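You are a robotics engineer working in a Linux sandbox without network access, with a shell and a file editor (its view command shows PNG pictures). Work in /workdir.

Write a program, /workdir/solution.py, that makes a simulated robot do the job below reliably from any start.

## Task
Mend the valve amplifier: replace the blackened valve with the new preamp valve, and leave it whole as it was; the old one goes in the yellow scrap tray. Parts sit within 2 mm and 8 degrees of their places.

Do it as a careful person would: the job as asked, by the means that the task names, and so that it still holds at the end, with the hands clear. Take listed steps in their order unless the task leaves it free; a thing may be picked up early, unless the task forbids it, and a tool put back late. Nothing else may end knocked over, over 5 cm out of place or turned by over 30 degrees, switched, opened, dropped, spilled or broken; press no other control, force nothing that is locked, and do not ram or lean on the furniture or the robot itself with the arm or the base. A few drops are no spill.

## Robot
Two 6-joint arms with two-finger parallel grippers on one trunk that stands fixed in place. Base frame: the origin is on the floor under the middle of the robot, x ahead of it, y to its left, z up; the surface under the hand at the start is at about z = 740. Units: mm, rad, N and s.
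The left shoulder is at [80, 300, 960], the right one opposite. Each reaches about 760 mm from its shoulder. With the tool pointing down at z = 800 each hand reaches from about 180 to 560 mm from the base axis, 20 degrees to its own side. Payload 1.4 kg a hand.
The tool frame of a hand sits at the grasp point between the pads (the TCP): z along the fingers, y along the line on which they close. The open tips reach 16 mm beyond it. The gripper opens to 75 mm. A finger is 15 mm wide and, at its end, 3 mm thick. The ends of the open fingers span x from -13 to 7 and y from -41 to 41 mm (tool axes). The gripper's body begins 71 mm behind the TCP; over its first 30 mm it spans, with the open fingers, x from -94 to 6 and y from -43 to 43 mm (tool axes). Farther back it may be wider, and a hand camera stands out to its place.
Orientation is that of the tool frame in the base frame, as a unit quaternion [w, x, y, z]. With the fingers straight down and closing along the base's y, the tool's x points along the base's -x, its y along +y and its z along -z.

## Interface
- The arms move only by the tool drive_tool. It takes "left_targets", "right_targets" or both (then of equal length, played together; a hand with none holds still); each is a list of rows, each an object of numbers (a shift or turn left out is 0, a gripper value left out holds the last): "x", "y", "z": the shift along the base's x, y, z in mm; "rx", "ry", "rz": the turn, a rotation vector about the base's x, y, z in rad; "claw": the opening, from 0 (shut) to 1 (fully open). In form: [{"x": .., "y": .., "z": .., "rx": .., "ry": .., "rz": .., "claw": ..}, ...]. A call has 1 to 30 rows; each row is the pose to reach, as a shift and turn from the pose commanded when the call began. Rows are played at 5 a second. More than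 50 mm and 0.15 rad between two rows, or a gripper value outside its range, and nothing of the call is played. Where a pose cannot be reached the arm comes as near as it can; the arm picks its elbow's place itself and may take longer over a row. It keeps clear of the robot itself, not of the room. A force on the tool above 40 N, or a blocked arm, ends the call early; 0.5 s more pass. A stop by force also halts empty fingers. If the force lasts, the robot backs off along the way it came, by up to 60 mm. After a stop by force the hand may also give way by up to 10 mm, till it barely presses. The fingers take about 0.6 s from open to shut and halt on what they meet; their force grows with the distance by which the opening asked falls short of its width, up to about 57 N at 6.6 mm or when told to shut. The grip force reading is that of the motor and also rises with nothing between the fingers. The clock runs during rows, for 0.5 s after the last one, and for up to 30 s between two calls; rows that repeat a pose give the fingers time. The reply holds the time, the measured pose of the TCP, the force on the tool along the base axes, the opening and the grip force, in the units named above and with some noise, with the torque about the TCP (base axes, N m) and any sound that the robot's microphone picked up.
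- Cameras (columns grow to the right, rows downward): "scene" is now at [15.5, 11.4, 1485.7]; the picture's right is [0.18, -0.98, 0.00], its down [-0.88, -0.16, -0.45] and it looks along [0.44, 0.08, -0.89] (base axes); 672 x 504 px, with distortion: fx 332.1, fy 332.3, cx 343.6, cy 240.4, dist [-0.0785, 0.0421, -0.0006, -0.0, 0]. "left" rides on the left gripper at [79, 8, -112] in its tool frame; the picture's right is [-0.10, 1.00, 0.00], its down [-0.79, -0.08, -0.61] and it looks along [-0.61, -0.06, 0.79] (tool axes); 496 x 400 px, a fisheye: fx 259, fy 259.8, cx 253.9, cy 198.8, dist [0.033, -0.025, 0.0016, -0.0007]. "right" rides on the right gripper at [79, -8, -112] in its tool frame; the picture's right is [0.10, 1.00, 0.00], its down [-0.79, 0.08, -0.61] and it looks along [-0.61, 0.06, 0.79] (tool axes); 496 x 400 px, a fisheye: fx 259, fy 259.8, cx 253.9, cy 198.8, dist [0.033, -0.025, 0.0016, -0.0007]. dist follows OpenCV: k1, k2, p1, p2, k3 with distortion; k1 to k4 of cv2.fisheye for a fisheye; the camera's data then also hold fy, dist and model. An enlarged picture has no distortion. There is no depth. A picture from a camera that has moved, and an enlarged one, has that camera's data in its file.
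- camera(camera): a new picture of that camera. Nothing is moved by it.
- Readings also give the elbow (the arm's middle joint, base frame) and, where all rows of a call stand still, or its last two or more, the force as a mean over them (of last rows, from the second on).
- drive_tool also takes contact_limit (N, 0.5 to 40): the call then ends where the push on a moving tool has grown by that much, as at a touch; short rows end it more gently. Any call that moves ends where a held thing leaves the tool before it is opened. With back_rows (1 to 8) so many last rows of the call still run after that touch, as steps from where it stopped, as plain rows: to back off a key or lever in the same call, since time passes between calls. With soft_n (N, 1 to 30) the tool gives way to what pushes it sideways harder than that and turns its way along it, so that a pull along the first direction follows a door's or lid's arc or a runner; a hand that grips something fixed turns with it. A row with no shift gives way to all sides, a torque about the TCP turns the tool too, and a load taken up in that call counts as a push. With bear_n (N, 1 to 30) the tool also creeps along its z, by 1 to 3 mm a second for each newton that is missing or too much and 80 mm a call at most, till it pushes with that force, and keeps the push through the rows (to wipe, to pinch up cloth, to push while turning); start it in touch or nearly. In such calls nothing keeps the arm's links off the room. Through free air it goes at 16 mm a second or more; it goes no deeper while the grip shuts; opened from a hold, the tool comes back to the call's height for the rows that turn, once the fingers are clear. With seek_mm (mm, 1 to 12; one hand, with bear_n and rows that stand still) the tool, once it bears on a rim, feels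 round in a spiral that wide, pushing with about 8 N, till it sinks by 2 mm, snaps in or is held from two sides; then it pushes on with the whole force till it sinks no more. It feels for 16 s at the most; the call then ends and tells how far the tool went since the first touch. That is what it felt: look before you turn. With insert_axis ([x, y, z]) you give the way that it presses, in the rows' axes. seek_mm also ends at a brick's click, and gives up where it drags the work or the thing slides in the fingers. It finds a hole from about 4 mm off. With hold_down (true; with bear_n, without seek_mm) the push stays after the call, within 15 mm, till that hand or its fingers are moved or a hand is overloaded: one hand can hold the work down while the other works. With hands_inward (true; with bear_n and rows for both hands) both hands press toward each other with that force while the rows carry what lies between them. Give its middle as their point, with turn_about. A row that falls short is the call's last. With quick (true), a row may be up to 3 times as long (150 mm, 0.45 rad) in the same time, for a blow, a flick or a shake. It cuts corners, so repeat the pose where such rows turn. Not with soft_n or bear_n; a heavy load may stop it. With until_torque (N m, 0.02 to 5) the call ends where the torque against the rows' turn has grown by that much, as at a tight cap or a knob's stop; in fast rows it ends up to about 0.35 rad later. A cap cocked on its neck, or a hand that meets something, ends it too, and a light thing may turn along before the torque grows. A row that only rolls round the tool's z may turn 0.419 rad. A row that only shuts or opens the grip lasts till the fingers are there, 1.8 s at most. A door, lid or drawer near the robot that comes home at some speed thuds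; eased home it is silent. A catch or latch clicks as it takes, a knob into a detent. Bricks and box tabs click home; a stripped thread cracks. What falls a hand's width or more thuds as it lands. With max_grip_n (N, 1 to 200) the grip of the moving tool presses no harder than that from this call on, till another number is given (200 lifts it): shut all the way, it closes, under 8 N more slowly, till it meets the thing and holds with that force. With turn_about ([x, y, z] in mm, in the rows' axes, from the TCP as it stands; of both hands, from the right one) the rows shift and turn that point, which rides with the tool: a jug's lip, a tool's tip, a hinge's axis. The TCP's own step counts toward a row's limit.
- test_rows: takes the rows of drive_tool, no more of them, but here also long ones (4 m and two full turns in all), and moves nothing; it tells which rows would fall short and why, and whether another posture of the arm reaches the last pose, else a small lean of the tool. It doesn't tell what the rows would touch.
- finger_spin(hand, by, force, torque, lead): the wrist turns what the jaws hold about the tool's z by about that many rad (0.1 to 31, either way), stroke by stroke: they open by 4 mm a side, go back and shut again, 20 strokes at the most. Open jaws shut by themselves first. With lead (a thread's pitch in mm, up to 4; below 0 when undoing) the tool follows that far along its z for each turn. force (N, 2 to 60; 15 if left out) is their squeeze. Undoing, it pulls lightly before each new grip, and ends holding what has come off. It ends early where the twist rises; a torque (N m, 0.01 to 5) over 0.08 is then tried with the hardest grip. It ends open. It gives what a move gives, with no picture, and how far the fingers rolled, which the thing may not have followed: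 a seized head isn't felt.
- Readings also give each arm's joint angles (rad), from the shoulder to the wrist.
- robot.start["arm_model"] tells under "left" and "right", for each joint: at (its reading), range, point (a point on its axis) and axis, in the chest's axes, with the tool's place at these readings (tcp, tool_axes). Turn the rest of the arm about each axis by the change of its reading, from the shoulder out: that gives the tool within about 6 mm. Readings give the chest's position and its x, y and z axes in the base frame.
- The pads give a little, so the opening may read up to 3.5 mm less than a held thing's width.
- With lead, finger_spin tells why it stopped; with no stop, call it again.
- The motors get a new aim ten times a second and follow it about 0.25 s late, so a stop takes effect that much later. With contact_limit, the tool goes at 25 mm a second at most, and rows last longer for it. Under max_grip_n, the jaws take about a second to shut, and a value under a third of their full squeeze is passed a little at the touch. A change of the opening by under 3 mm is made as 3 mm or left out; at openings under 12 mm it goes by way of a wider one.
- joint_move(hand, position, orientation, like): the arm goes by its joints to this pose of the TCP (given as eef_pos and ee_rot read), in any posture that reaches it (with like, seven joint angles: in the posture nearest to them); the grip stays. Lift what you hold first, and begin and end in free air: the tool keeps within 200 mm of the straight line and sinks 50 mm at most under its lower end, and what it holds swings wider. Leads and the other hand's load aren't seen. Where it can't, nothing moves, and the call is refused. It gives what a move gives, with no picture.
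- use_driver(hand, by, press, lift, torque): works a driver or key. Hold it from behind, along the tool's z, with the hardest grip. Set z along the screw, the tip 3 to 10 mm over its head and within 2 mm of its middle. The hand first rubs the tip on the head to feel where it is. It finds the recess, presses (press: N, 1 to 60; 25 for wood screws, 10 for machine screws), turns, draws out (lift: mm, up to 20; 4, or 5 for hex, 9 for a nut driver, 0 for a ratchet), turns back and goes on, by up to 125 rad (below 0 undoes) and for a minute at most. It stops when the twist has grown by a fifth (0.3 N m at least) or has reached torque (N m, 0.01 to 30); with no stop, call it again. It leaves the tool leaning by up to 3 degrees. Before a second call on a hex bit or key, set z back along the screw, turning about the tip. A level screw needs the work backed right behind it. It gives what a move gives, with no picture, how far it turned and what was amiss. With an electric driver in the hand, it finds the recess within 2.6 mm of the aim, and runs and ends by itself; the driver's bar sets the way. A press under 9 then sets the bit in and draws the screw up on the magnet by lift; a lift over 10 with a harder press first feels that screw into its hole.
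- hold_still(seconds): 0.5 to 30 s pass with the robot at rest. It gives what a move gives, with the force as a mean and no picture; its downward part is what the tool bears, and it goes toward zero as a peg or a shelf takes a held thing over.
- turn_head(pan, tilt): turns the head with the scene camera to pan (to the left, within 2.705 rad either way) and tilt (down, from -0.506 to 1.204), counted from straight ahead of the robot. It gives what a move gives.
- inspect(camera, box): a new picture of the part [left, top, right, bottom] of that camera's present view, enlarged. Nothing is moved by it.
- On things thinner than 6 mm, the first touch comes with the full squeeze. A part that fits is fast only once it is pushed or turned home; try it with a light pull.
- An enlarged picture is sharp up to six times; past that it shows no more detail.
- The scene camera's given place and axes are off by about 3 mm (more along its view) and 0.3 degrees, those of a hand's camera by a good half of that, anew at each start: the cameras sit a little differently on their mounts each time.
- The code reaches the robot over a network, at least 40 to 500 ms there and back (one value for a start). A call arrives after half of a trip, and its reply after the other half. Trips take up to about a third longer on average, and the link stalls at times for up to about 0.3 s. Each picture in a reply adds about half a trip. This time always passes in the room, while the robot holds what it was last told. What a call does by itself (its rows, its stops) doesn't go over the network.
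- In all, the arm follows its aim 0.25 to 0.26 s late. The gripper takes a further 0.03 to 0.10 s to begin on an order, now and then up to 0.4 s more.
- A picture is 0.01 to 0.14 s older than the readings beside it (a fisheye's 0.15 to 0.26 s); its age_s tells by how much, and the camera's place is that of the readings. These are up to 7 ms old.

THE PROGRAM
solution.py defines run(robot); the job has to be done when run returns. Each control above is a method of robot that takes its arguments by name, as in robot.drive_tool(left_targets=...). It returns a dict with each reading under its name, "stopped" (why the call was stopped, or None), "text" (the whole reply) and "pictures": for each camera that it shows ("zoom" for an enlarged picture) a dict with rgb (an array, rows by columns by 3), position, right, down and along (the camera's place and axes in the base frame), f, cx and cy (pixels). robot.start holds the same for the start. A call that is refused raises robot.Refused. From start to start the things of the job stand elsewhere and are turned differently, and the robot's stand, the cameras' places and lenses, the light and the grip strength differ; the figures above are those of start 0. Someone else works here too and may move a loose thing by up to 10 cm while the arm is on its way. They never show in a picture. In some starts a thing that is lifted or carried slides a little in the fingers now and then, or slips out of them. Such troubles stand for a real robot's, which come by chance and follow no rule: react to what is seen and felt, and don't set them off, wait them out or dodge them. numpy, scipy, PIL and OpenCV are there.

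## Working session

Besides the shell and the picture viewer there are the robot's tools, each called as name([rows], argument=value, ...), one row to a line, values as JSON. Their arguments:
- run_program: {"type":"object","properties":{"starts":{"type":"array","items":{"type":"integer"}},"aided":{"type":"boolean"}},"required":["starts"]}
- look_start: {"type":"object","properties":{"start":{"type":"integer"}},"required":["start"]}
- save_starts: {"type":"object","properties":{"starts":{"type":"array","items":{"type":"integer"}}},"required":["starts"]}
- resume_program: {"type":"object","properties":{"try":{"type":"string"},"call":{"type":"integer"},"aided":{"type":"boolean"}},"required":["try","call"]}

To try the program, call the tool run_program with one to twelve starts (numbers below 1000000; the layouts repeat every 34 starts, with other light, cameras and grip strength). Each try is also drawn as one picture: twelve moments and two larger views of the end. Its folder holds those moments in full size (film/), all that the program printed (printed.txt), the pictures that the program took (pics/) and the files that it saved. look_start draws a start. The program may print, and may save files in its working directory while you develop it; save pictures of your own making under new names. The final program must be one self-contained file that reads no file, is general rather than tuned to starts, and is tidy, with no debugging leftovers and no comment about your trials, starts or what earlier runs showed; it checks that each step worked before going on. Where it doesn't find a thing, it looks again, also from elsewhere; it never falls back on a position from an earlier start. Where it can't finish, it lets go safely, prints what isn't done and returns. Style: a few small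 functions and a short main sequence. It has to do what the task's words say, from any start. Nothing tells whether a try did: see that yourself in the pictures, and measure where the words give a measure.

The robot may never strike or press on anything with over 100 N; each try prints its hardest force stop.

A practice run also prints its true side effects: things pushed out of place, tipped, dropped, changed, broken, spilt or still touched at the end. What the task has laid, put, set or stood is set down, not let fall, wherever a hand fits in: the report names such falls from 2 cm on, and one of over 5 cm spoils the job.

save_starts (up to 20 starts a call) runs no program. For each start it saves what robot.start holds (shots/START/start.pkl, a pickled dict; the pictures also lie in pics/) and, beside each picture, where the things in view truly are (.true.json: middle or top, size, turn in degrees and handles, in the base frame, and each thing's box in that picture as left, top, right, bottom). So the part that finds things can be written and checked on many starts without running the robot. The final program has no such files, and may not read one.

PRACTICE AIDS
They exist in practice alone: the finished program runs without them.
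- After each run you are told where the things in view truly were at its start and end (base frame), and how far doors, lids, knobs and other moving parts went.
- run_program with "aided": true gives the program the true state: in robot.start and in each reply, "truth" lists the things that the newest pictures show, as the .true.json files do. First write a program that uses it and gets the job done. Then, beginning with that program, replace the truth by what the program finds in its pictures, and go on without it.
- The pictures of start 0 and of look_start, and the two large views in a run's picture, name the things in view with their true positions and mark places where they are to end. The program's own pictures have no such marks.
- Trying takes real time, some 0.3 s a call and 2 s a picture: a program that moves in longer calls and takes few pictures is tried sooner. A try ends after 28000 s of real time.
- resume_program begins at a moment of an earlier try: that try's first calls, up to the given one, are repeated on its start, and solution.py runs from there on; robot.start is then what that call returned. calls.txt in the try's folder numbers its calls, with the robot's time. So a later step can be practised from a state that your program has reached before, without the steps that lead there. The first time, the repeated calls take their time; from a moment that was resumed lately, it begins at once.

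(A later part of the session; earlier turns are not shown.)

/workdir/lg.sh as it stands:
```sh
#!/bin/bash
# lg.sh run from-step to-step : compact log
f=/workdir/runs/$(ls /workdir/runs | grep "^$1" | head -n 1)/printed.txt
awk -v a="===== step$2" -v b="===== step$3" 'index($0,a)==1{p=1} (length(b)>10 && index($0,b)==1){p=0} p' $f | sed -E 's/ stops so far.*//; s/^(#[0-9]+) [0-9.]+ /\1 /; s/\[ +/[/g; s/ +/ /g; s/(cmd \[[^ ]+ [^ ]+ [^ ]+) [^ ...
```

View /workdir/runs/040_start117/film.png

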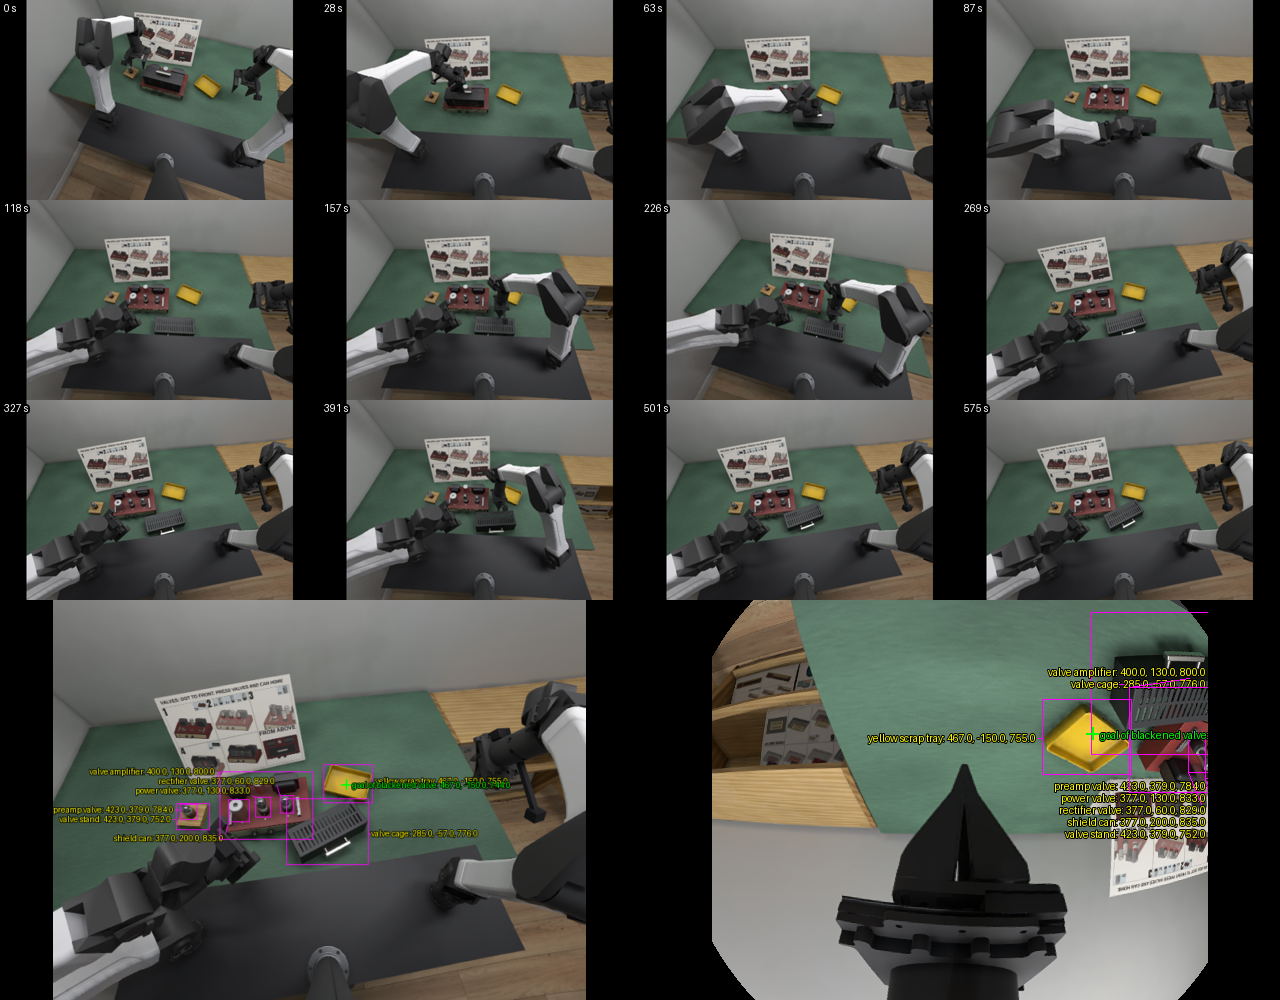

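```bash
cd /workdir && ./lg.sh 040_start117 1 | head -n 110 | cut -c1-220
```

```text
===== step1 after call 55 cpu 23
--- survey step1 after call 55
#56 l move<travel<park<survey<survey [208.3 158.2 964.5] cmd [60.7 262. 35.3] short [61.7 261.8 35.5] F [0.6 0.6 -1.1] w 59.5 0.0 left hand out of reach, approached as far as the arm can: row 1 (row 1: the arm would meet
 fit14 survey<survey [374.8 124.8 800.6 0. 0. 0.1] d [-0. -0. 0. 0. 0. -0.] share 0.66 n 327
 fit15 best<look_for<locate [277.6 -53.4 774.1 -127.1 0.5 127.1] d [-12.3 -16.3 0. 0. 0. -10.6] share 0.99 n 269
#61 r move<travel<tip_up [274.8 -72.2 947.9] cmd [4.6 346.9 -53.6] short [-1.4 -1.2 2.1] F [-2.7 -3.5 -0.9] w 0.0 39.8
#62 r move<travel<tip_up [271.5 -75.4 902.6] cmd [-1.4 -1.2 -48.3] short [1.9 2. -3.] F [-0.5 -1.1 0.9] w 0.0 40.0
#63 r move<settle<tip_up [273.7 -72.5 899.2] cmd [1.9 2. -3.] short [-0.3 -0.9 0.4] F [-0.5 -0.5 0.6] w 0.0 39.7
 fit16 anchor<see<tip_up [375.4 139.4 812. 3. 0.5 0.3] d [0.6 14.6 11.4 3. 0.5 0.2] share 0.76 n 322
 fit17 best<see<tip_up [276.8 -53.4 773.3 127.9 -1.5 -126.6] d [-0.8 0. -0.7 -0.7 -0.6 -0.2] share 0.88 n 417
#65 r move<settle<tip_up [273.3 -74.3 854.3] cmd [0.8 9. -43.7] short [-1.1 1.4 -0.3] F [-0.7 0.1 0.5] w 0.0 39.5
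 fit18 anchor<see<tip_up [375.4 125.5 801.2 0.1 -0.5 0.1] d [0.6 0.7 0.6 0.1 -0.5 0. ] share 0.77 n 283
 fit19 best<see<tip_up [276.2 -53.3 774.4 -128. 1.4 126.4] d [-0.5 0.1 1.1 0.2 -0.1 -0. ] share 0.82 n 380
#67 r move<settle<tip_up [271.8 -72.9 839.9] cmd [-1.5 2. -15.] short [-0.2 -0. 0.2] F [-0.7 -0.7 0.4] w 0.0 38.9
#68 r lower<tip_up [272.2 -72. 836.7] cmd [-0.1 -0. -3.] short [-0.5 -0.9 0.2] F [-0.7 -0.3 1.3] w 0.0 39.8
#69 r lower<tip_up [271.8 -72.3 834.1] cmd [-0.2 -0.4 -3.] short [0.2 -0.1 -0.4] F [0.2 0.1 1.4] w 0.0 39.3
#70 r lower<tip_up [270.7 -72.8 831. ] cmd [-0.1 -0.3 -3.] short [1. 0.2 0.1] F [-2.7 -2. 1.8] w 0.0 39.7
#71 r lower<tip_up [271.1 -72.5 829. ] cmd [0.4 -0.1 -3.] short [-0. -0.4 -1.] F [0.5 -0.7 5.7] w 0.0 39.7
#72 r lower<tip_up [271. -72.7 828.5] cmd [0.2 -0.2 -3.] short [0.3 0. -2.5] F [5.3 1.2 13.9] w 0.0 40.2
#73 r tip_up [269.8 -73.6 826.7] cmd [-0. 0. -6.7] short [1.2 0.9 -4.9] F [3.9 -0.8 22.9] w 0.0 39.2
#74 r tip_up [296. -75.5 824.5] cmd [45. -0.5 -3.] short [18.8 1.4 -0.8] F [-4.1 -3.2 11.1] w 0.0 40.0
#75 r tip_up [372.9 -70.4 786.6] cmd [55. -0.6 -28.] short [-21.9 -5.7 9.9] F [-5. -3. 0.7] w 0.0 40.3
--- survey step1 after call 75
#76 l move<travel<park<survey<survey [208.4 158.6 964.6] cmd [61.7 261.8 35.5] short [61.6 261.4 35.4] F [-0.9 -0.6 0. ] w 59.5 0.0 left hand out of reach, approached as far as the arm can: row 1 (row 1: the arm would me
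#77 r move<rise<travel<park<survey [372.4 -71.6 947.6] cmd [0. -0. 163.4] short [0.5 1.2 2.4] F [-2.3 -1.2 -1.6] w 0.0 39.9
#78 r move<travel<park<survey<survey [268.4 -423. 1001. ] cmd [-102.4 -348.4 52.4] short [1.6 3. -1.] F [-2.4 1.4 -2.5] w 0.0 39.6
 truth cage [220, -49, 776] 1 90
 fit20 survey<survey<tip_up [374.7 124.8 800.6 0. 0. 0.1] d [-0. 0. 0. 0. 0. 0.] share 0.65 n 323
 fit21 best<look_for<locate<tip_up [278.2 -53.8 774.1 126.8 1.1 -126.8] d [-11.8 8.9 0. 0. 0. 10.9] share 0.99 n 271
Setback: the fallen cage has not come up.
--- survey step1 after call 82
#83 l move<travel<park<survey<survey [208.1 158.6 964.5] cmd [61.6 261.4 35.4] short [61.9 261.4 35.5] F [0.1 -0.3 -0.8] w 59.5 0.1 left hand out of reach, approached as far as the arm can: row 1 (row 1: the arm would me
 fit22 best<find<find<survey<survey [375.6 125.3 802.7 0. 0. 0.1] d [-4.4 -24.7 0.7 0. 0. 18.1] share 0.71 n 317
 fit23 survey<survey [375.9 124.5 801.2 0. 0. 0.1] d [0.3 -0.8 -1.5 0. 0. 0. ] share 0.65 n 323
 fit24 best<look_for<locate [279.2 -54. 774.7 126.8 1.1 -126.8] d [-10.7 8.6 0. 0. 0. 10.8] share 0.99 n 272
#88 r move<travel<tip_up [274.1 -72.6 948. ] cmd [4.2 348.9 -51.] short [-1.5 -1.5 2.] F [-3.3 -3.8 -1.4] w 0.0 40.0
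#89 r move<travel<tip_up [273. -75.7 902.5] cmd [-1.5 -1.5 -47.9] short [-0.4 1.6 -2.4] F [0.2 1.2 1. ] w 0.0 39.8
 fit25 anchor<see<tip_up [375.7 123.5 800.5 -0.1 0.2 -0.2] d [-0.2 -0.9 -0.7 -0.1 0.2 -0.3] share 0.80 n 301
 fit26 best<see<tip_up [278.4 -54.1 774.3 126.9 0.3 -126.1] d [-0.9 -0.1 -0.3 -0.6 -0.4 -0.1] share 0.87 n 417
#91 r move<settle<tip_up [270.3 -75. 856.7] cmd [-2.5 1.7 -47.4] short [1.2 1.1 -1.6] F [0.1 0.1 1.9] w 0.0 39.8
 fit27 anchor<see<tip_up [373.6 126.9 801.3 0.1 -0.2 0.5] d [-2.2 2.4 0.1 0.1 -0.2 0.4] share 0.79 n 293
 fit28 best<see<tip_up [277.9 -54.1 775.2 127.2 0.3 -125.9] d [-0.4 -0. 0.8 0.1 -0.2 -0.1] share 0.81 n 380
#93 r move<settle<tip_up [269.5 -71.9 841.8] cmd [-0.5 2.7 -16.6] short [1.4 -2. -1.] F [0.7 -1.3 1.8] w 0.0 39.7
#94 r move<settle<tip_up [270.5 -74. 840.2] cmd [1.4 -2. -1.] short [0.4 0.1 0.6] F [0.1 0. 2.2] w 0.0 40.0
#95 r lower<tip_up [270.3 -73.4 837.1] cmd [0.2 0. -3.] short [0.4 -0.6 0.1] F [-0.3 -1.2 0.2] w 0.0 40.0
#96 r lower<tip_up [270.5 -73.8 832.9] cmd [0.2 -0.2 -3.] short [0. 0.2 1.2] F [-2.1 -2.9 0.8] w 0.0 39.5
#97 r lower<tip_up [271.4 -72.9 831.6] cmd [0.2 -0.1 -3.] short [-0.7 -1. -1.7] F [-0.7 -0.7 3. ] w 0.0 39.8
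#98 r lower<tip_up [271.7 -73.2 830. ] cmd [-0.2 -0.4 -3.] short [-0.5 -0.1 -1.4] F [1.8 1.2 6.6] w 0.0 40.1
#99 r lower<tip_up [271. -72.8 829.2] cmd [-0.3 -0.3 -3.] short [0.4 -0.7 -2.2] F [3.8 1.6 17. ] w 0.0 40.2
#100 r tip_up [270.1 -73.1 828.1] cmd [-0. -0. -5.] short [0.9 0.3 -3.9] F [3.5 -1.1 23. ] w 0.0 40.0
#101 r tip_up [296.2 -75.3 825.9] cmd [45. 0.7 -3.] short [18.9 2.9 -0.8] F [-3.9 -3.3 11. ] w 0.0 40.5
#102 r tip_up [372.3 -70.9 789.1] cmd [55. 0.8 -28.] short [-21.1 -3.6 8.8] F [-4.3 -1.8 1. ] w 0.0 40.0
--- survey step1 after call 102
#103 l move<travel<park<survey<survey [207.8 158.7 964.2] cmd [61.9 261.4 35.5] short [62.2 261.3 35.8] F [-0.3 0.3 -0.3] w 59.5 0.0 left hand out of reach, approached as far as the arm can: row 1 (row 1: the arm would m
#104 r move<rise<travel<park<survey [372. -70.8 943.7] cmd [0. -0. 160.9] short [0.3 -0.1 6.3] F [0.5 -0.2 -1.5] w 0.0 39.9
#105 r move<travel<park<survey<survey [269.7 -422.2 1002.7] cmd [-102. -349.2 56.3] short [0.3 2.2 -2.7] F [-0.1 0. -1.2] w 0.0 39.9
 truth cage [235, -55, 776] 7 90
 fit29 best<find<find<survey<survey<tip_up [375.8 125.4 802.5 0. 0. 0.1] d [-4.2 -24.6 0.5 0. 0. 18.1] share 0.71 n 317
 fit30 survey<survey<tip_up [375.9 124.5 801.2 0. 0. 0.2] d [0.2 -0.9 -1.3 0. 0. 0.1] share 0.65 n 328
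 fit31 best<look_for<locate<tip_up [292.9 -53. 774.6 123.5 8. -123.5] d [3. -0.9 0. -0. 0. -2.8] share 0.88 n 324
Setback: the fallen cage has not come up.
--- survey step1 after call 109
#110 l move<travel<park<survey<survey [207.7 158.8 964. ] cmd [62.2 261.3 35.8] short [62.3 261.2 36.] F [0.1 -0.3 -0.1] w 59.5 0.1 left hand out of reach, approached as far as the arm can: row 1 (row 1: the arm would me
 fit32 best<find<find<survey<survey [374.1 125.7 801.8 0. 0. 0.1] d [-0.9 -24.3 -0.2 0. 0. 18.1] share 0.75 n 333
 fit33 survey<survey [373.9 125.3 800.4 0. 0. 0.2] d [-0.2 -0.4 -1.5 0. 0. 0. ] share 0.67 n 331
 fit34 best<look_for<locate [291. -52.5 773.8 123.5 8. -123.5] d [1.1 -5.3 0. 0. -0. -2.8] share 0.87 n 292
#115 r move<travel<tip_up [285.6 -74.3 950.9] cmd [13. 348.5 -52.7] short [-2.9 0.6 -0.9] F [-1.9 -3.8 -1.6] w 0.0 39.6
#116 r move<travel<tip_up [281.3 -75. 901. ] cmd [-2.9 0.6 -51.6] short [1.4 1.3 -1.7] F [-0.7 0.5 1.8] w 0.0 39.8
 fit35 anchor<see<tip_up [376.1 123.1 800.9 -0.3 0.3 -0.1] d [2.1 -2.2 0.5 -0.3 0.3 -0.3] share 0.88 n 276
 fit36 best<see<tip_up [290.6 -52.7 773.2 123.7 7.5 -122.6] d [-0.4 -0.2 -0.6 -0.5 -0.6 0.1] share 0.81 n 400
#118 r move<settle<tip_up [280.2 -73.5 853.6] cmd [2.5 0. -45.4] short [1.8 -0.2 0.1] F [-0.2 -0.3 1.5] w 0.0 39.5
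 fit37 anchor<see<tip_up [375.6 125.7 800.7 0.2 -0.6 0.1] d [1.7 0.4 0.3 0.2 -0.6 -0.1] share 0.77 n 261
 fit38 best<see<tip_up [289.9 -52.6 774.1 123.4 7.5 -123. ] d [-0.8 0. 0.9 -0. 0.3 -0. ] share 0.74 n 363
#120 r move<settle<tip_up [282.6 -72.2 840.6] cmd [1.9 0.3 -15.1] short [-1.2 -1.4 -0.8] F [-0.2 -0.6 2.1] w 0.0 40.1
#121 r lower<tip_up [281.5 -72.7 837.8] cmd [-0.5 -0.5 -3.] short [0.6 -0. -0.2] F [-0.5 0.5 1. ] w 0.0 40.8
#122 r lower<tip_up [281.7 -72.9 834.2] cmd [-0. -0.3 -3.] short [-0.2 -0.1 0.6] F [-0.3 -0.7 1. ] w 0.0 39.9
#123 r lower<tip_up [280.5 -73.8 831.9] cmd [-0.1 -0.3 -3.] short [1.1 0.6 -0.7] F [-1.7 -0.4 1.1] w 0.0 39.9
#124 r lower<tip_up [280.5 -73.5 829. ] cmd [0.4 0.1 -3.] short [0.4 -0.2 -0.1] F [-0.3 0.1 4.9] w 0.0 40.2
#125 r lower<tip_up [280.3 -73.3 828.6] cmd [0.4 -0. -3.] short [0.6 -0.2 -2.6] F [-0.5 -0.8 9.6] w 0.0 39.7
#126 r lower<tip_up [280. -73.1 827.9] cmd [0.4 -0.1 -3.] short [0.7 -0.3 -2.3] F [3.8 1.6 18.4] w 0.0 40.1
#127 r tip_up [279.8 -73. 827.2] cmd [-0. -0. -4.2] short [0.2 -0.1 -3.5] F [1.7 -1. 23.4] w 0.0 40.2
#128 r tip_up [302.4 -72.8 826.6] cmd [44.6 5.8 -3.] short [22. 5.6 -2.4] F [-5.9 -2.4 12.3] w 0.0 40.0
#129 r tip_up [382.1 -58.1 787.2] cmd [54.5 7.1 -28.] short [-25.2 -7.6 11.4] F [-5.2 -2.8 0.9] w 0.0 40.1
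--- survey step1 after call 129
#130 l move<travel<park<survey<survey [207.2 158.9 963.6] cmd [62.3 261.2 36.] short [62.8 261.1 36.4] F [0.7 -0.8 -0.7] w 59.5 0.1 left hand out of reach, approached as far as the arm can: row 1 (row 1: the arm would me
#131 r move<rise<travel<park<survey [382.9 -59.3 948.8] cmd [0. 0. 162.8] short [-0.8 1.2 1.2] F [-3.5 -2.6 -1.8] w 0.0 40.0
#132 r move<travel<park<survey<survey [267.8 -420.3 998.8] cmd [-112.9 -360.7 51.2] short [2.2 0.3 1.2] F [1.2 -0.6 0.4] w 0.0 40.2
 truth cage [243, -53, 776] 6 90
 fit39 best<find<find<survey<survey<tip_up [373.9 125.7 802.1 0. 0. 0.1] d [-1.1 -24.3 0.1 0. 0. 18.1] share 0.74 n 329
 fit40 survey<survey<tip_up [374. 125.3 800.3 0. 0. 0.2] d [0.1 -0.4 -1.7 0. 0. 0.1] share 0.67 n 331
 fit41 best<look_for<locate<tip_up [299.2 -51.3 773.8 124.3 6.3 -124.3] d [-0.7 -4.2 0. 0. 0. -4.4] share 0.71 n 291
Setback: the fallen cage has not come up.
--- survey step1 after call 136
#137 l move<travel<park<survey<survey [207.1 158.9 963.5] cmd [62.8 261.1 36.4] short [62.9 261.1 36.5] F [0.2 -0.2 0.4] w 59.5 0.0 left hand out of reach, approached as far as the arm can: row 1 (row 1: the arm would me
 fit42 best<find<find<survey<survey [375. 125.4 802.3 0. 0. 0.3] d [-0. -24.6 0.3 0. 0. 18.3] share 0.72 n 320
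 fit43 survey<survey [375. 124.8 800.8 0. 0. 0.2] d [0.1 -0.6 -1.5 0. 0. -0.1] share 0.66 n 330
 fit44 best<look_for<locate [300.2 -51.7 774.2 124.3 6.3 -124.3] d [-5.7 5.6 0. 0. 0. 5.6] share 0.74 n 319
#142 r move<travel<tip_up [301.2 -72.5 952.3] cmd [30.4 348.3 -48.8] short [-3. 0.5 -2.3] F [-4.6 -2.9 -1.3] w 0.0 39.6
#143 r move<travel<tip_up [296.9 -73.3 899.6] cmd [-3. 0.5 -52.6] short [1.3 1.3 0.1] F [0.1 0.9 1.9] w 0.0 39.9
 fit45 anchor<see<tip_up [373. 123.6 799.3 -0.2 0.3 0.3] d [-2. -1.2 -1.5 -0.2 0.3 0.1] share 0.84 n 287
 fit46 best<see<tip_up [299.3 -52. 774. 124. 5.5 -123.8] d [-0.8 -0.2 -0.2 -0.7 -0.1 0.1] share 0.75 n 369
#145 r move<settle<tip_up [295.9 -72. 855.3] cmd [-0.6 0.5 -45.1] short [1.4 0.2 -0.5] F [1.2 0.7 1.3] w 0.0 39.8
 fit47 anchor<see<tip_up [373.6 126.8 801.6 0.3 0.4 0.4] d [-1.4 2. 0.9 0.3 0.4 0.2] share 0.76 n 252
 fit48 best<see<tip_up [299.6 -51.9 774. 124.9 5.4 -123. ] d [0.3 0.1 -0. 0. -0.8 -0.1] share 0.65 n 327
#147 r move<settle<tip_up [297.6 -70.6 840.1] cmd [0.8 1.8 -15.1] short [-0.5 -1.1 -0.4] F [0.2 -0.4 1.1] w 0.0 39.7
#148 r lower<tip_up [297.8 -70.6 835. ] cmd [-0.2 -0.5 -3.] short [-0.4 -0.5 2.1] F [-4.4 -2.6 0.1] w 0.0 40.1
#149 r lower<tip_up [297.7 -70.9 833.4] cmd [-0.3 -0.5 -3.] short [-0.2 -0.2 -1.4] F [-1.1 -0.7 1.8] w 0.0 39.8
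#150 r lower<tip_up [298.1 -71.2 831.2] cmd [-0.3 -0.3 -3.] short [-0.7 -0. -0.8] F [-0.3 0.3 2. ] w 0.0 40.1
#151 r lower<tip_up [296.9 -72.5 828.6] cmd [-0.4 -0.2 -3.] short [0.8 1.1 -0.4] F [0.3 0.3 5.1] w 0.0 40.5
#152 r lower<tip_up [296.1 -71.4 828.4] cmd [0.1 0.3 -3.] short [0.9 -0.8 -2.8] F [2.1 0.5 8.8] w 0.0 39.8
```

```bash
cd /workdir && ./lg.sh 040_start109 1 | head -n 42 | cut -c1-220; echo; ./lg.sh 040_start149 1 | head -n 50 | cut -c1-220
```

```text
===== step1 after call 51 cpu 25
--- survey step1 after call 51
 fit14 survey<survey [427.9 76.4 802.9 0. 0. 0.1] d [-0.1 -0. 0.1 0. 0. -0. ] share 0.82 n 420
 fit15 best<look_for<locate [281.5 -90.7 776.4 -126.3 2.2 126.3] d [-16.7 -7.5 0. -0. -0. -12.1] share 0.98 n 299
#56 r move<travel<tip_up [278. -109.5 950. ] cmd [7.8 310.2 -51.9] short [-1.2 -1. 0.] F [-2.5 -1.7 -1.5] w 0.0 44.7
#57 r move<travel<tip_up [275.5 -112.2 903.8] cmd [-1.2 -1. -48.1] short [1.3 1.7 -1.9] F [-0.2 0.4 1.9] w 0.0 44.6
 fit16 anchor<see<tip_up [423.4 90.7 805.6 1.6 -0.1 1.5] d [-4.5 14.3 2.6 1.6 -0.1 1.4] share 0.78 n 364
 fit17 best<see<tip_up [281.1 -91. 774.5 -126.3 2.7 126.2] d [-0.4 -0.3 -1.9 -0.2 -0. -0.2] share 0.75 n 361
#59 r move<settle<tip_up [277.3 -110.4 855.2] cmd [1.1 9.3 -52.] short [-1. -0.2 -0.1] F [-0.1 -0.3 1.7] w 0.0 44.7
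 fit18 anchor<see<tip_up [423.9 79.4 803.4 0.2 0.1 0.5] d [-3.9 2.9 0.5 0.2 0.1 0.5] share 0.76 n 331
 fit19 best<see<tip_up [281.7 -90.2 774.5 -127.1 2.6 125.4] d [0.6 0.8 -0. 0.1 -0.7 0. ] share 0.74 n 343
#61 r move<settle<tip_up [276.1 -109.6 839.8] cmd [-3.2 2.1 -15.] short [0.4 -0.3 0.2] F [0.1 -0.1 0.6] w 0.0 45.2
#62 r lower<tip_up [277. -109.2 837. ] cmd [0.2 -0.1 -3.] short [-0.7 -0.5 -0.2] F [0.6 0.3 1.6] w 0.0 44.5
#63 r lower<tip_up [276.5 -109.6 833.6] cmd [-0.2 -0.3 -3.] short [0.3 0.1 0.4] F [-1.3 -0.2 1.2] w 0.0 44.7
#64 r lower<tip_up [276.1 -109.6 831.7] cmd [0. -0.1 -3.] short [0.4 -0.1 -1.1] F [0.4 -0.3 6.5] w 0.0 44.2
#65 r lower<tip_up [276.4 -109.5 830.8] cmd [0.2 -0.1 -3.] short [-0.1 -0.2 -2.1] F [0.4 -2.1 13.8] w 0.0 44.9
#66 r tip_up [274.1 -110.9 828.8] cmd [-0. 0. -6.8] short [2.3 1.4 -4.8] F [6.7 -2.2 25.5] w 0.0 44.7
#67 r tip_up [298.1 -113.3 827.8] cmd [45. -1.7 -3.] short [21. 0.7 -2.] F [-4.1 -1.2 13.1] w 0.0 44.0
#68 r tip_up [375.7 -110.6 789.8] cmd [55. -2.1 -28.] short [-22.6 -4.8 10.] F [-3.8 -1.1 1.3] w 0.0 44.2
--- survey step1 after call 68
#69 r move<rise<travel<park<survey [375.9 -111.9 946.8] cmd [0. 0. 160.2] short [-0.2 1.3 3.2] F [0.1 0.1 -2.3] w 0.0 44.2
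#70 r move<travel<park<survey<survey [269.8 -422.4 1001.5] cmd [-105.9 -308.1 53.2] short [0.2 2.4 -1.5] F [-0.6 0.6 -2.5] w 0.0 44.4
 truth cage [316, -89, 799] -2 0
 fit20 survey<survey<tip_up [427.8 76.4 802.9 0. 0. 0.1] d [-0. 0. -0. 0. 0. -0.] share 0.75 n 358
 fit21 best<look_for<locate<tip_up [316.7 -91.9 742.1 -0.3 -0.2 -2.1] d [1.6 1.7 1.2 -0.3 -0.2 -2.2] share 0.74 n 237
--- survey step1 after call 74
 fit22 survey<survey [427.8 76.4 802.9 0. 0. 0.1] d [-0. 0. -0. 0. 0. 0.] share 0.75 n 358
 fit23 best<look_for<locate [316.6 -91.6 742.4 -0.1 -0.2 -2. ] d [1.5 1.9 1.5 -0.1 -0.2 -2.1] share 0.76 n 238
#79 l move<travel<fetch [314.4 -89.3 949.9] cmd [43.8 -512.4 -50.3] short [1.7 -2.1 0.1] F [-2.6 3.9 -1.1] w 59.9 0.0
#80 l move<travel<fetch [314.6 -91.2 918.1] cmd [1.7 -2.1 -33.5] short [1.5 -0.2 -1.7] F [-0.1 0.3 2. ] w 59.9 0.1
 fit24 anchor<see<fetch [428.7 78. 803.3 0.4 -0.1 -0.1] d [0.8 1.6 0.4 0.4 -0.1 -0.2] share 0.00 n 8
 fit25 anchor<see<fetch [427.8 76.4 802.9 0. 0. 0.1] d [0. 0. 0. 0. 0. 0.] share 0.00 n 0
 fit26 anchor<see<fetch [427.8 76.4 802.9 0. 0. 0.1] d [0. 0. 0. 0. 0. 0.] share 0.00 n 0
 fit27 best<see<fetch [321.2 -88.8 740.7 0.3 -0.7 -2. ] d [4.7 2.8 -1.7 0.3 -0.4 0. ] share 0.80 n 156
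#82 l move<settle<fetch [319.1 -90.8 914.3] cmd [5.3 1.9 -3.4] short [0.8 1.5 0.4] F [-0.4 0.3 1.7] w 59.9 0.1
#83 l move<settle<fetch [319.7 -89.5 880.7] cmd [0.8 1.5 -34.6] short [0.2 0.2 -1.] F [0.7 0. 1.2] w 59.9 0.0
 fit28 anchor<see<fetch [428.1 80.1 804.2 0.2 -0.4 1. ] d [0.3 3.6 1.3 0.2 -0.4 0.9] share 0.70 n 32
 fit29 anchor<see<fetch [427.7 80.3 803.9 -0. -0.5 1.2] d [-0.2 3.9 1. -0. -0.5 1.1] share 0.70 n 31
 fit30 anchor<see<fetch [427.5 80.4 803. -0.4 -0.6 1.2] d [-0.3 4. 0.1 -0.4 -0.6 1.1] share 0.70 n 31
 fit31 best<see<fetch [320.6 -89. 739.8 0.2 -0.4 -1.9] d [-0.6 -0.2 -1. -0. 0.2 0.1] share 0.92 n 189
#85 l move<settle<fetch [319.3 -89.2 853.1] cmd [0. 0.1 -27.] short [0.4 -0.2 0.6] F [-1.4 1.5 0.8] w 59.9 0.1
#86 l set_opening<fetch [319.6 -89.9 852.4] cmd [0. 0. 0.] short [-0.3 0.7 0.7] F [-2. 2.2 2.9] w 13.7 57.9

===== step1 after call 53 cpu 23
--- survey step1 after call 53
#54 l move<travel<park<survey<survey [211.4 138.2 965.1] cmd [57.2 282.7 34.6] short [58.6 281.8 34.9] F [-0.2 -0.3 -1. ] w 59.5 0.1 left hand out of reach, approached as far as the arm can: row 1 (row 1: the arm would m
 fit14 survey<survey [374.6 81.6 809.4 0. 0. -0.1] d [-0. -0. 0.1 0. 0. -0. ] share 0.68 n 352
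 fit15 best<look_for<locate [277.7 -94.2 782.8 -126.7 1.2 126.7] d [-13.2 8.7 0. 0. -0. 9. ] share 0.99 n 296
#59 r move<travel<tip_up [276.8 -109.9 949.8] cmd [6.8 309.4 -52.7] short [-3.5 -4.3 0.2] F [-3.8 -2.5 -1.7] w 0.0 36.4
#60 r move<travel<tip_up [271.4 -116.6 912. ] cmd [-3.5 -4.3 -41.5] short [1.9 2.4 -3.7] F [-0.1 -0.1 1.1] w 0.0 36.9
#61 r move<settle<tip_up [273.8 -113.8 907.9] cmd [1.9 2.4 -3.7] short [-0.5 -0.4 0.4] F [-0.1 -0.3 0.9] w 0.0 36.3
 fit16 anchor<see<tip_up [384.3 85.6 810. 1.8 -0.3 -1.7] d [9.6 4. 0.7 1.8 -0.3 -1.6] share 0.81 n 329
 fit17 best<see<tip_up [276.9 -94.3 782. -127.3 2.1 126.6] d [-0.8 -0. -0.9 -0.6 -0.3 -0.1] share 0.82 n 404
#63 r move<settle<tip_up [271. -115.2 860.9] cmd [2. 3.9 -51.3] short [1.3 1.4 1.7] F [-1.6 -1.4 0.2] w 0.0 36.4
 truth cage [212, -186, 776] -1 90
 fit18 anchor<see<tip_up [374.6 82.4 808.9 0.2 -0.2 0.1] d [-0.1 0.8 -0.5 0.2 -0.2 0.2] share 0.83 n 328
 fit19 best<see<tip_up [269.1 -88.3 783.2 -127.1 2.2 126.8] d [-7.9 6. 1.2 -0. 0.2 -0.1] share 0.28 n 190
#65 r move<settle<tip_up [264.8 -107.8 850.2] cmd [-6.1 7.7 -13.7] short [-0.3 0.1 -1.3] F [0.4 0.2 0.9] w 0.0 36.6
#66 r lower<tip_up [265.9 -107.1 846.1] cmd [-0.1 0. -3.] short [-1.2 -0.7 1.1] F [-1.4 -0.9 1.4] w 0.0 36.6
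#67 r lower<tip_up [264.7 -106.6 843.4] cmd [-0.6 -0.3 -3.] short [0.6 -0.8 -0.3] F [0.2 0.2 2.3] w 0.0 36.6
#68 r lower<tip_up [263.8 -107.3 840.2] cmd [-0.1 -0.5 -3.] short [0.8 0.2 0.2] F [0. -0.3 1.8] w 0.0 35.9
#69 r lower<tip_up [264.8 -106.8 837.8] cmd [0.3 -0.2 -3.] short [-0.7 -0.7 -0.6] F [0.3 0. 1.3] w 0.0 36.4
#70 r lower<tip_up [264.7 -107.1 836. ] cmd [-0.1 -0.4 -3.] short [-0. -0.1 -1.2] F [1.3 -0.9 6.8] w 0.0 36.3
#71 r lower<tip_up [264.2 -106.8 835.3] cmd [-0.1 -0.3 -3.] short [0.4 -0.6 -2.3] F [3.2 -0.7 15.1] w 0.0 36.6
#72 r tip_up [261.8 -108.3 833.2] cmd [-0. 0. -6.1] short [2.4 1.5 -4.] F [5. -0.8 27.5] w 0.0 36.8
#73 r tip_up [285.2 -110.2 832.2] cmd [45. -1. -3.] short [21.6 0.9 -2.] F [-3.1 -1.9 12.9] w 0.0 36.1
#74 r tip_up [361.1 -107. 794.1] cmd [55. -1.3 -28.] short [-20.9 -4.5 10.1] F [-3.1 -1.7 0.9] w 0.0 36.3
--- survey step1 after call 74
#75 l move<travel<park<survey<survey [211.2 138.3 965. ] cmd [58.6 281.8 34.9] short [58.8 281.7 35.] F [-0.5 0.3 -0.1] w 59.5 0.0 left hand out of reach, approached as far as the arm can: row 1 (row 1: the arm would mee
#76 r move<rise<travel<park<survey [364.5 -107.2 946.1] cmd [0. 0. 155.9] short [-3.4 0.2 3.9] F [-1.1 0.8 -1.7] w 0.0 37.0
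#77 r move<travel<park<survey<survey [268.1 -422. 1000. ] cmd [-94.5 -312.8 53.9] short [1.9 2. -0.] F [0.3 0. -0.9] w 0.0 36.5
 truth cage [308, -187, 799] -1 0
 fit20 survey<survey<tip_up [374.7 81.6 809.3 0. 0. -0.1] d [0. 0. -0.1 0. 0. 0. ] share 0.66 n 341
 fit21 best<look_for<locate<tip_up [306.6 -185.3 743.4 0.8 0.1 -0.3] d [-11.2 -2.7 -4. 0.8 -0. 9.8] share 0.79 n 242
--- survey step1 after call 81
#82 l move<travel<park<survey<survey [211. 138.4 964.9] cmd [58.8 281.7 35.] short [59. 281.6 35.1] F [-0.4 -0.1 -0.4] w 59.5 0.0 left hand out of reach, approached as far as the arm can: row 1 (row 1: the arm would meet
 fit22 survey<survey [374.7 81.6 809.3 0. 0. -0.1] d [-0. -0. 0. 0. 0. -0.] share 0.65 n 337
 fit23 best<look_for<locate [306.5 -185.1 743.7 0.9 0.1 -0.3] d [13.6 2.4 -3.6 0.9 0.2 -10.2] share 0.79 n 241
#87 l move<travel<fetch [304.9 -187.4 950. ] cmd [95.6 -325.2 -14.9] short [1.7 0.6 -0.] F [-3.8 5.3 -0.9] w 59.5 0.2
#88 l move<travel<fetch [304.3 -184.2 918.3] cmd [1.7 0.6 -32.3] short [2.3 -2.6 -0.6] F [-0.1 0. 2.7] w 59.5 0.0
 fit24 anchor<see<fetch [374.7 81.6 809.3 0. 0. -0.1] d [0. 0. 0. 0. 0. 0.] share 0.00 n 0
 fit25 anchor<see<fetch [374.7 81.6 809.3 0. 0. -0.1] d [0. 0. 0. 0. 0. 0.] share 0.00 n 0
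 fit26 anchor<see<fetch [374.7 81.6 809.3 0. 0. -0.1] d [0. 0. 0. 0. 0. 0.] share 0.00 n 0
 fit27 best<see<fetch [297.9 -196. 754. -2. 1.3 -0.4] d [-8.6 -10.8 10.3 -2.9 1.3 -0.1] share 0.89 n 180
#90 l move<settle<fetch [301.9 -192.3 922.8] cmd [-3.8 -7.8 9.6] short [-1.4 0.3 5.1] F [1.2 -3.3 -1.4] w 59.5 0.0
#91 l move<settle<fetch [300.1 -192.1 927.3] cmd [-1.4 0.3 5.1] short [0.4 0.1 0.6] F [3.1 -4.2 0.3] w 59.5 0.0
#92 l move<settle<fetch [300.9 -190.9 898.9] cmd [0.4 0.1 -34.4] short [-0.4 -1.1 -6.] F [0. -0.6 1.7] w 59.5 0.0
#93 l move<settle<fetch [299.6 -192.1 893.1] cmd [-0.4 -1.1 -6.] short [0.9 0.1 -0.2] F [0.7 1.5 1.6] w 59.5 0.0
 fit28 anchor<see<fetch [374.7 81.6 809.3 0. 0. -0.1] d [0. 0. 0. 0. 0. 0.] share 0.00 n 0
 fit29 anchor<see<fetch [374.7 81.6 809.3 0. 0. -0.1] d [0. 0. 0. 0. 0. 0.] share 0.00 n 0
 fit30 anchor<see<fetch [374.7 81.6 809.3 0. 0. -0.1] d [0. 0. 0. 0. 0. 0.] share 0.00 n 0
 fit31 best<see<fetch [295.6 -195.8 754. -2.1 1.9 -0.5] d [-2.3 0.2 -0. -0.1 0.6 -0.1] share 0.97 n 195
#95 l move<settle<fetch [300.9 -191.6 866.6] cmd [-0.2 0.5 -25.3] short [-1.5 0. 1.2] F [-0.2 0.5 3. ] w 59.5 0.0
```

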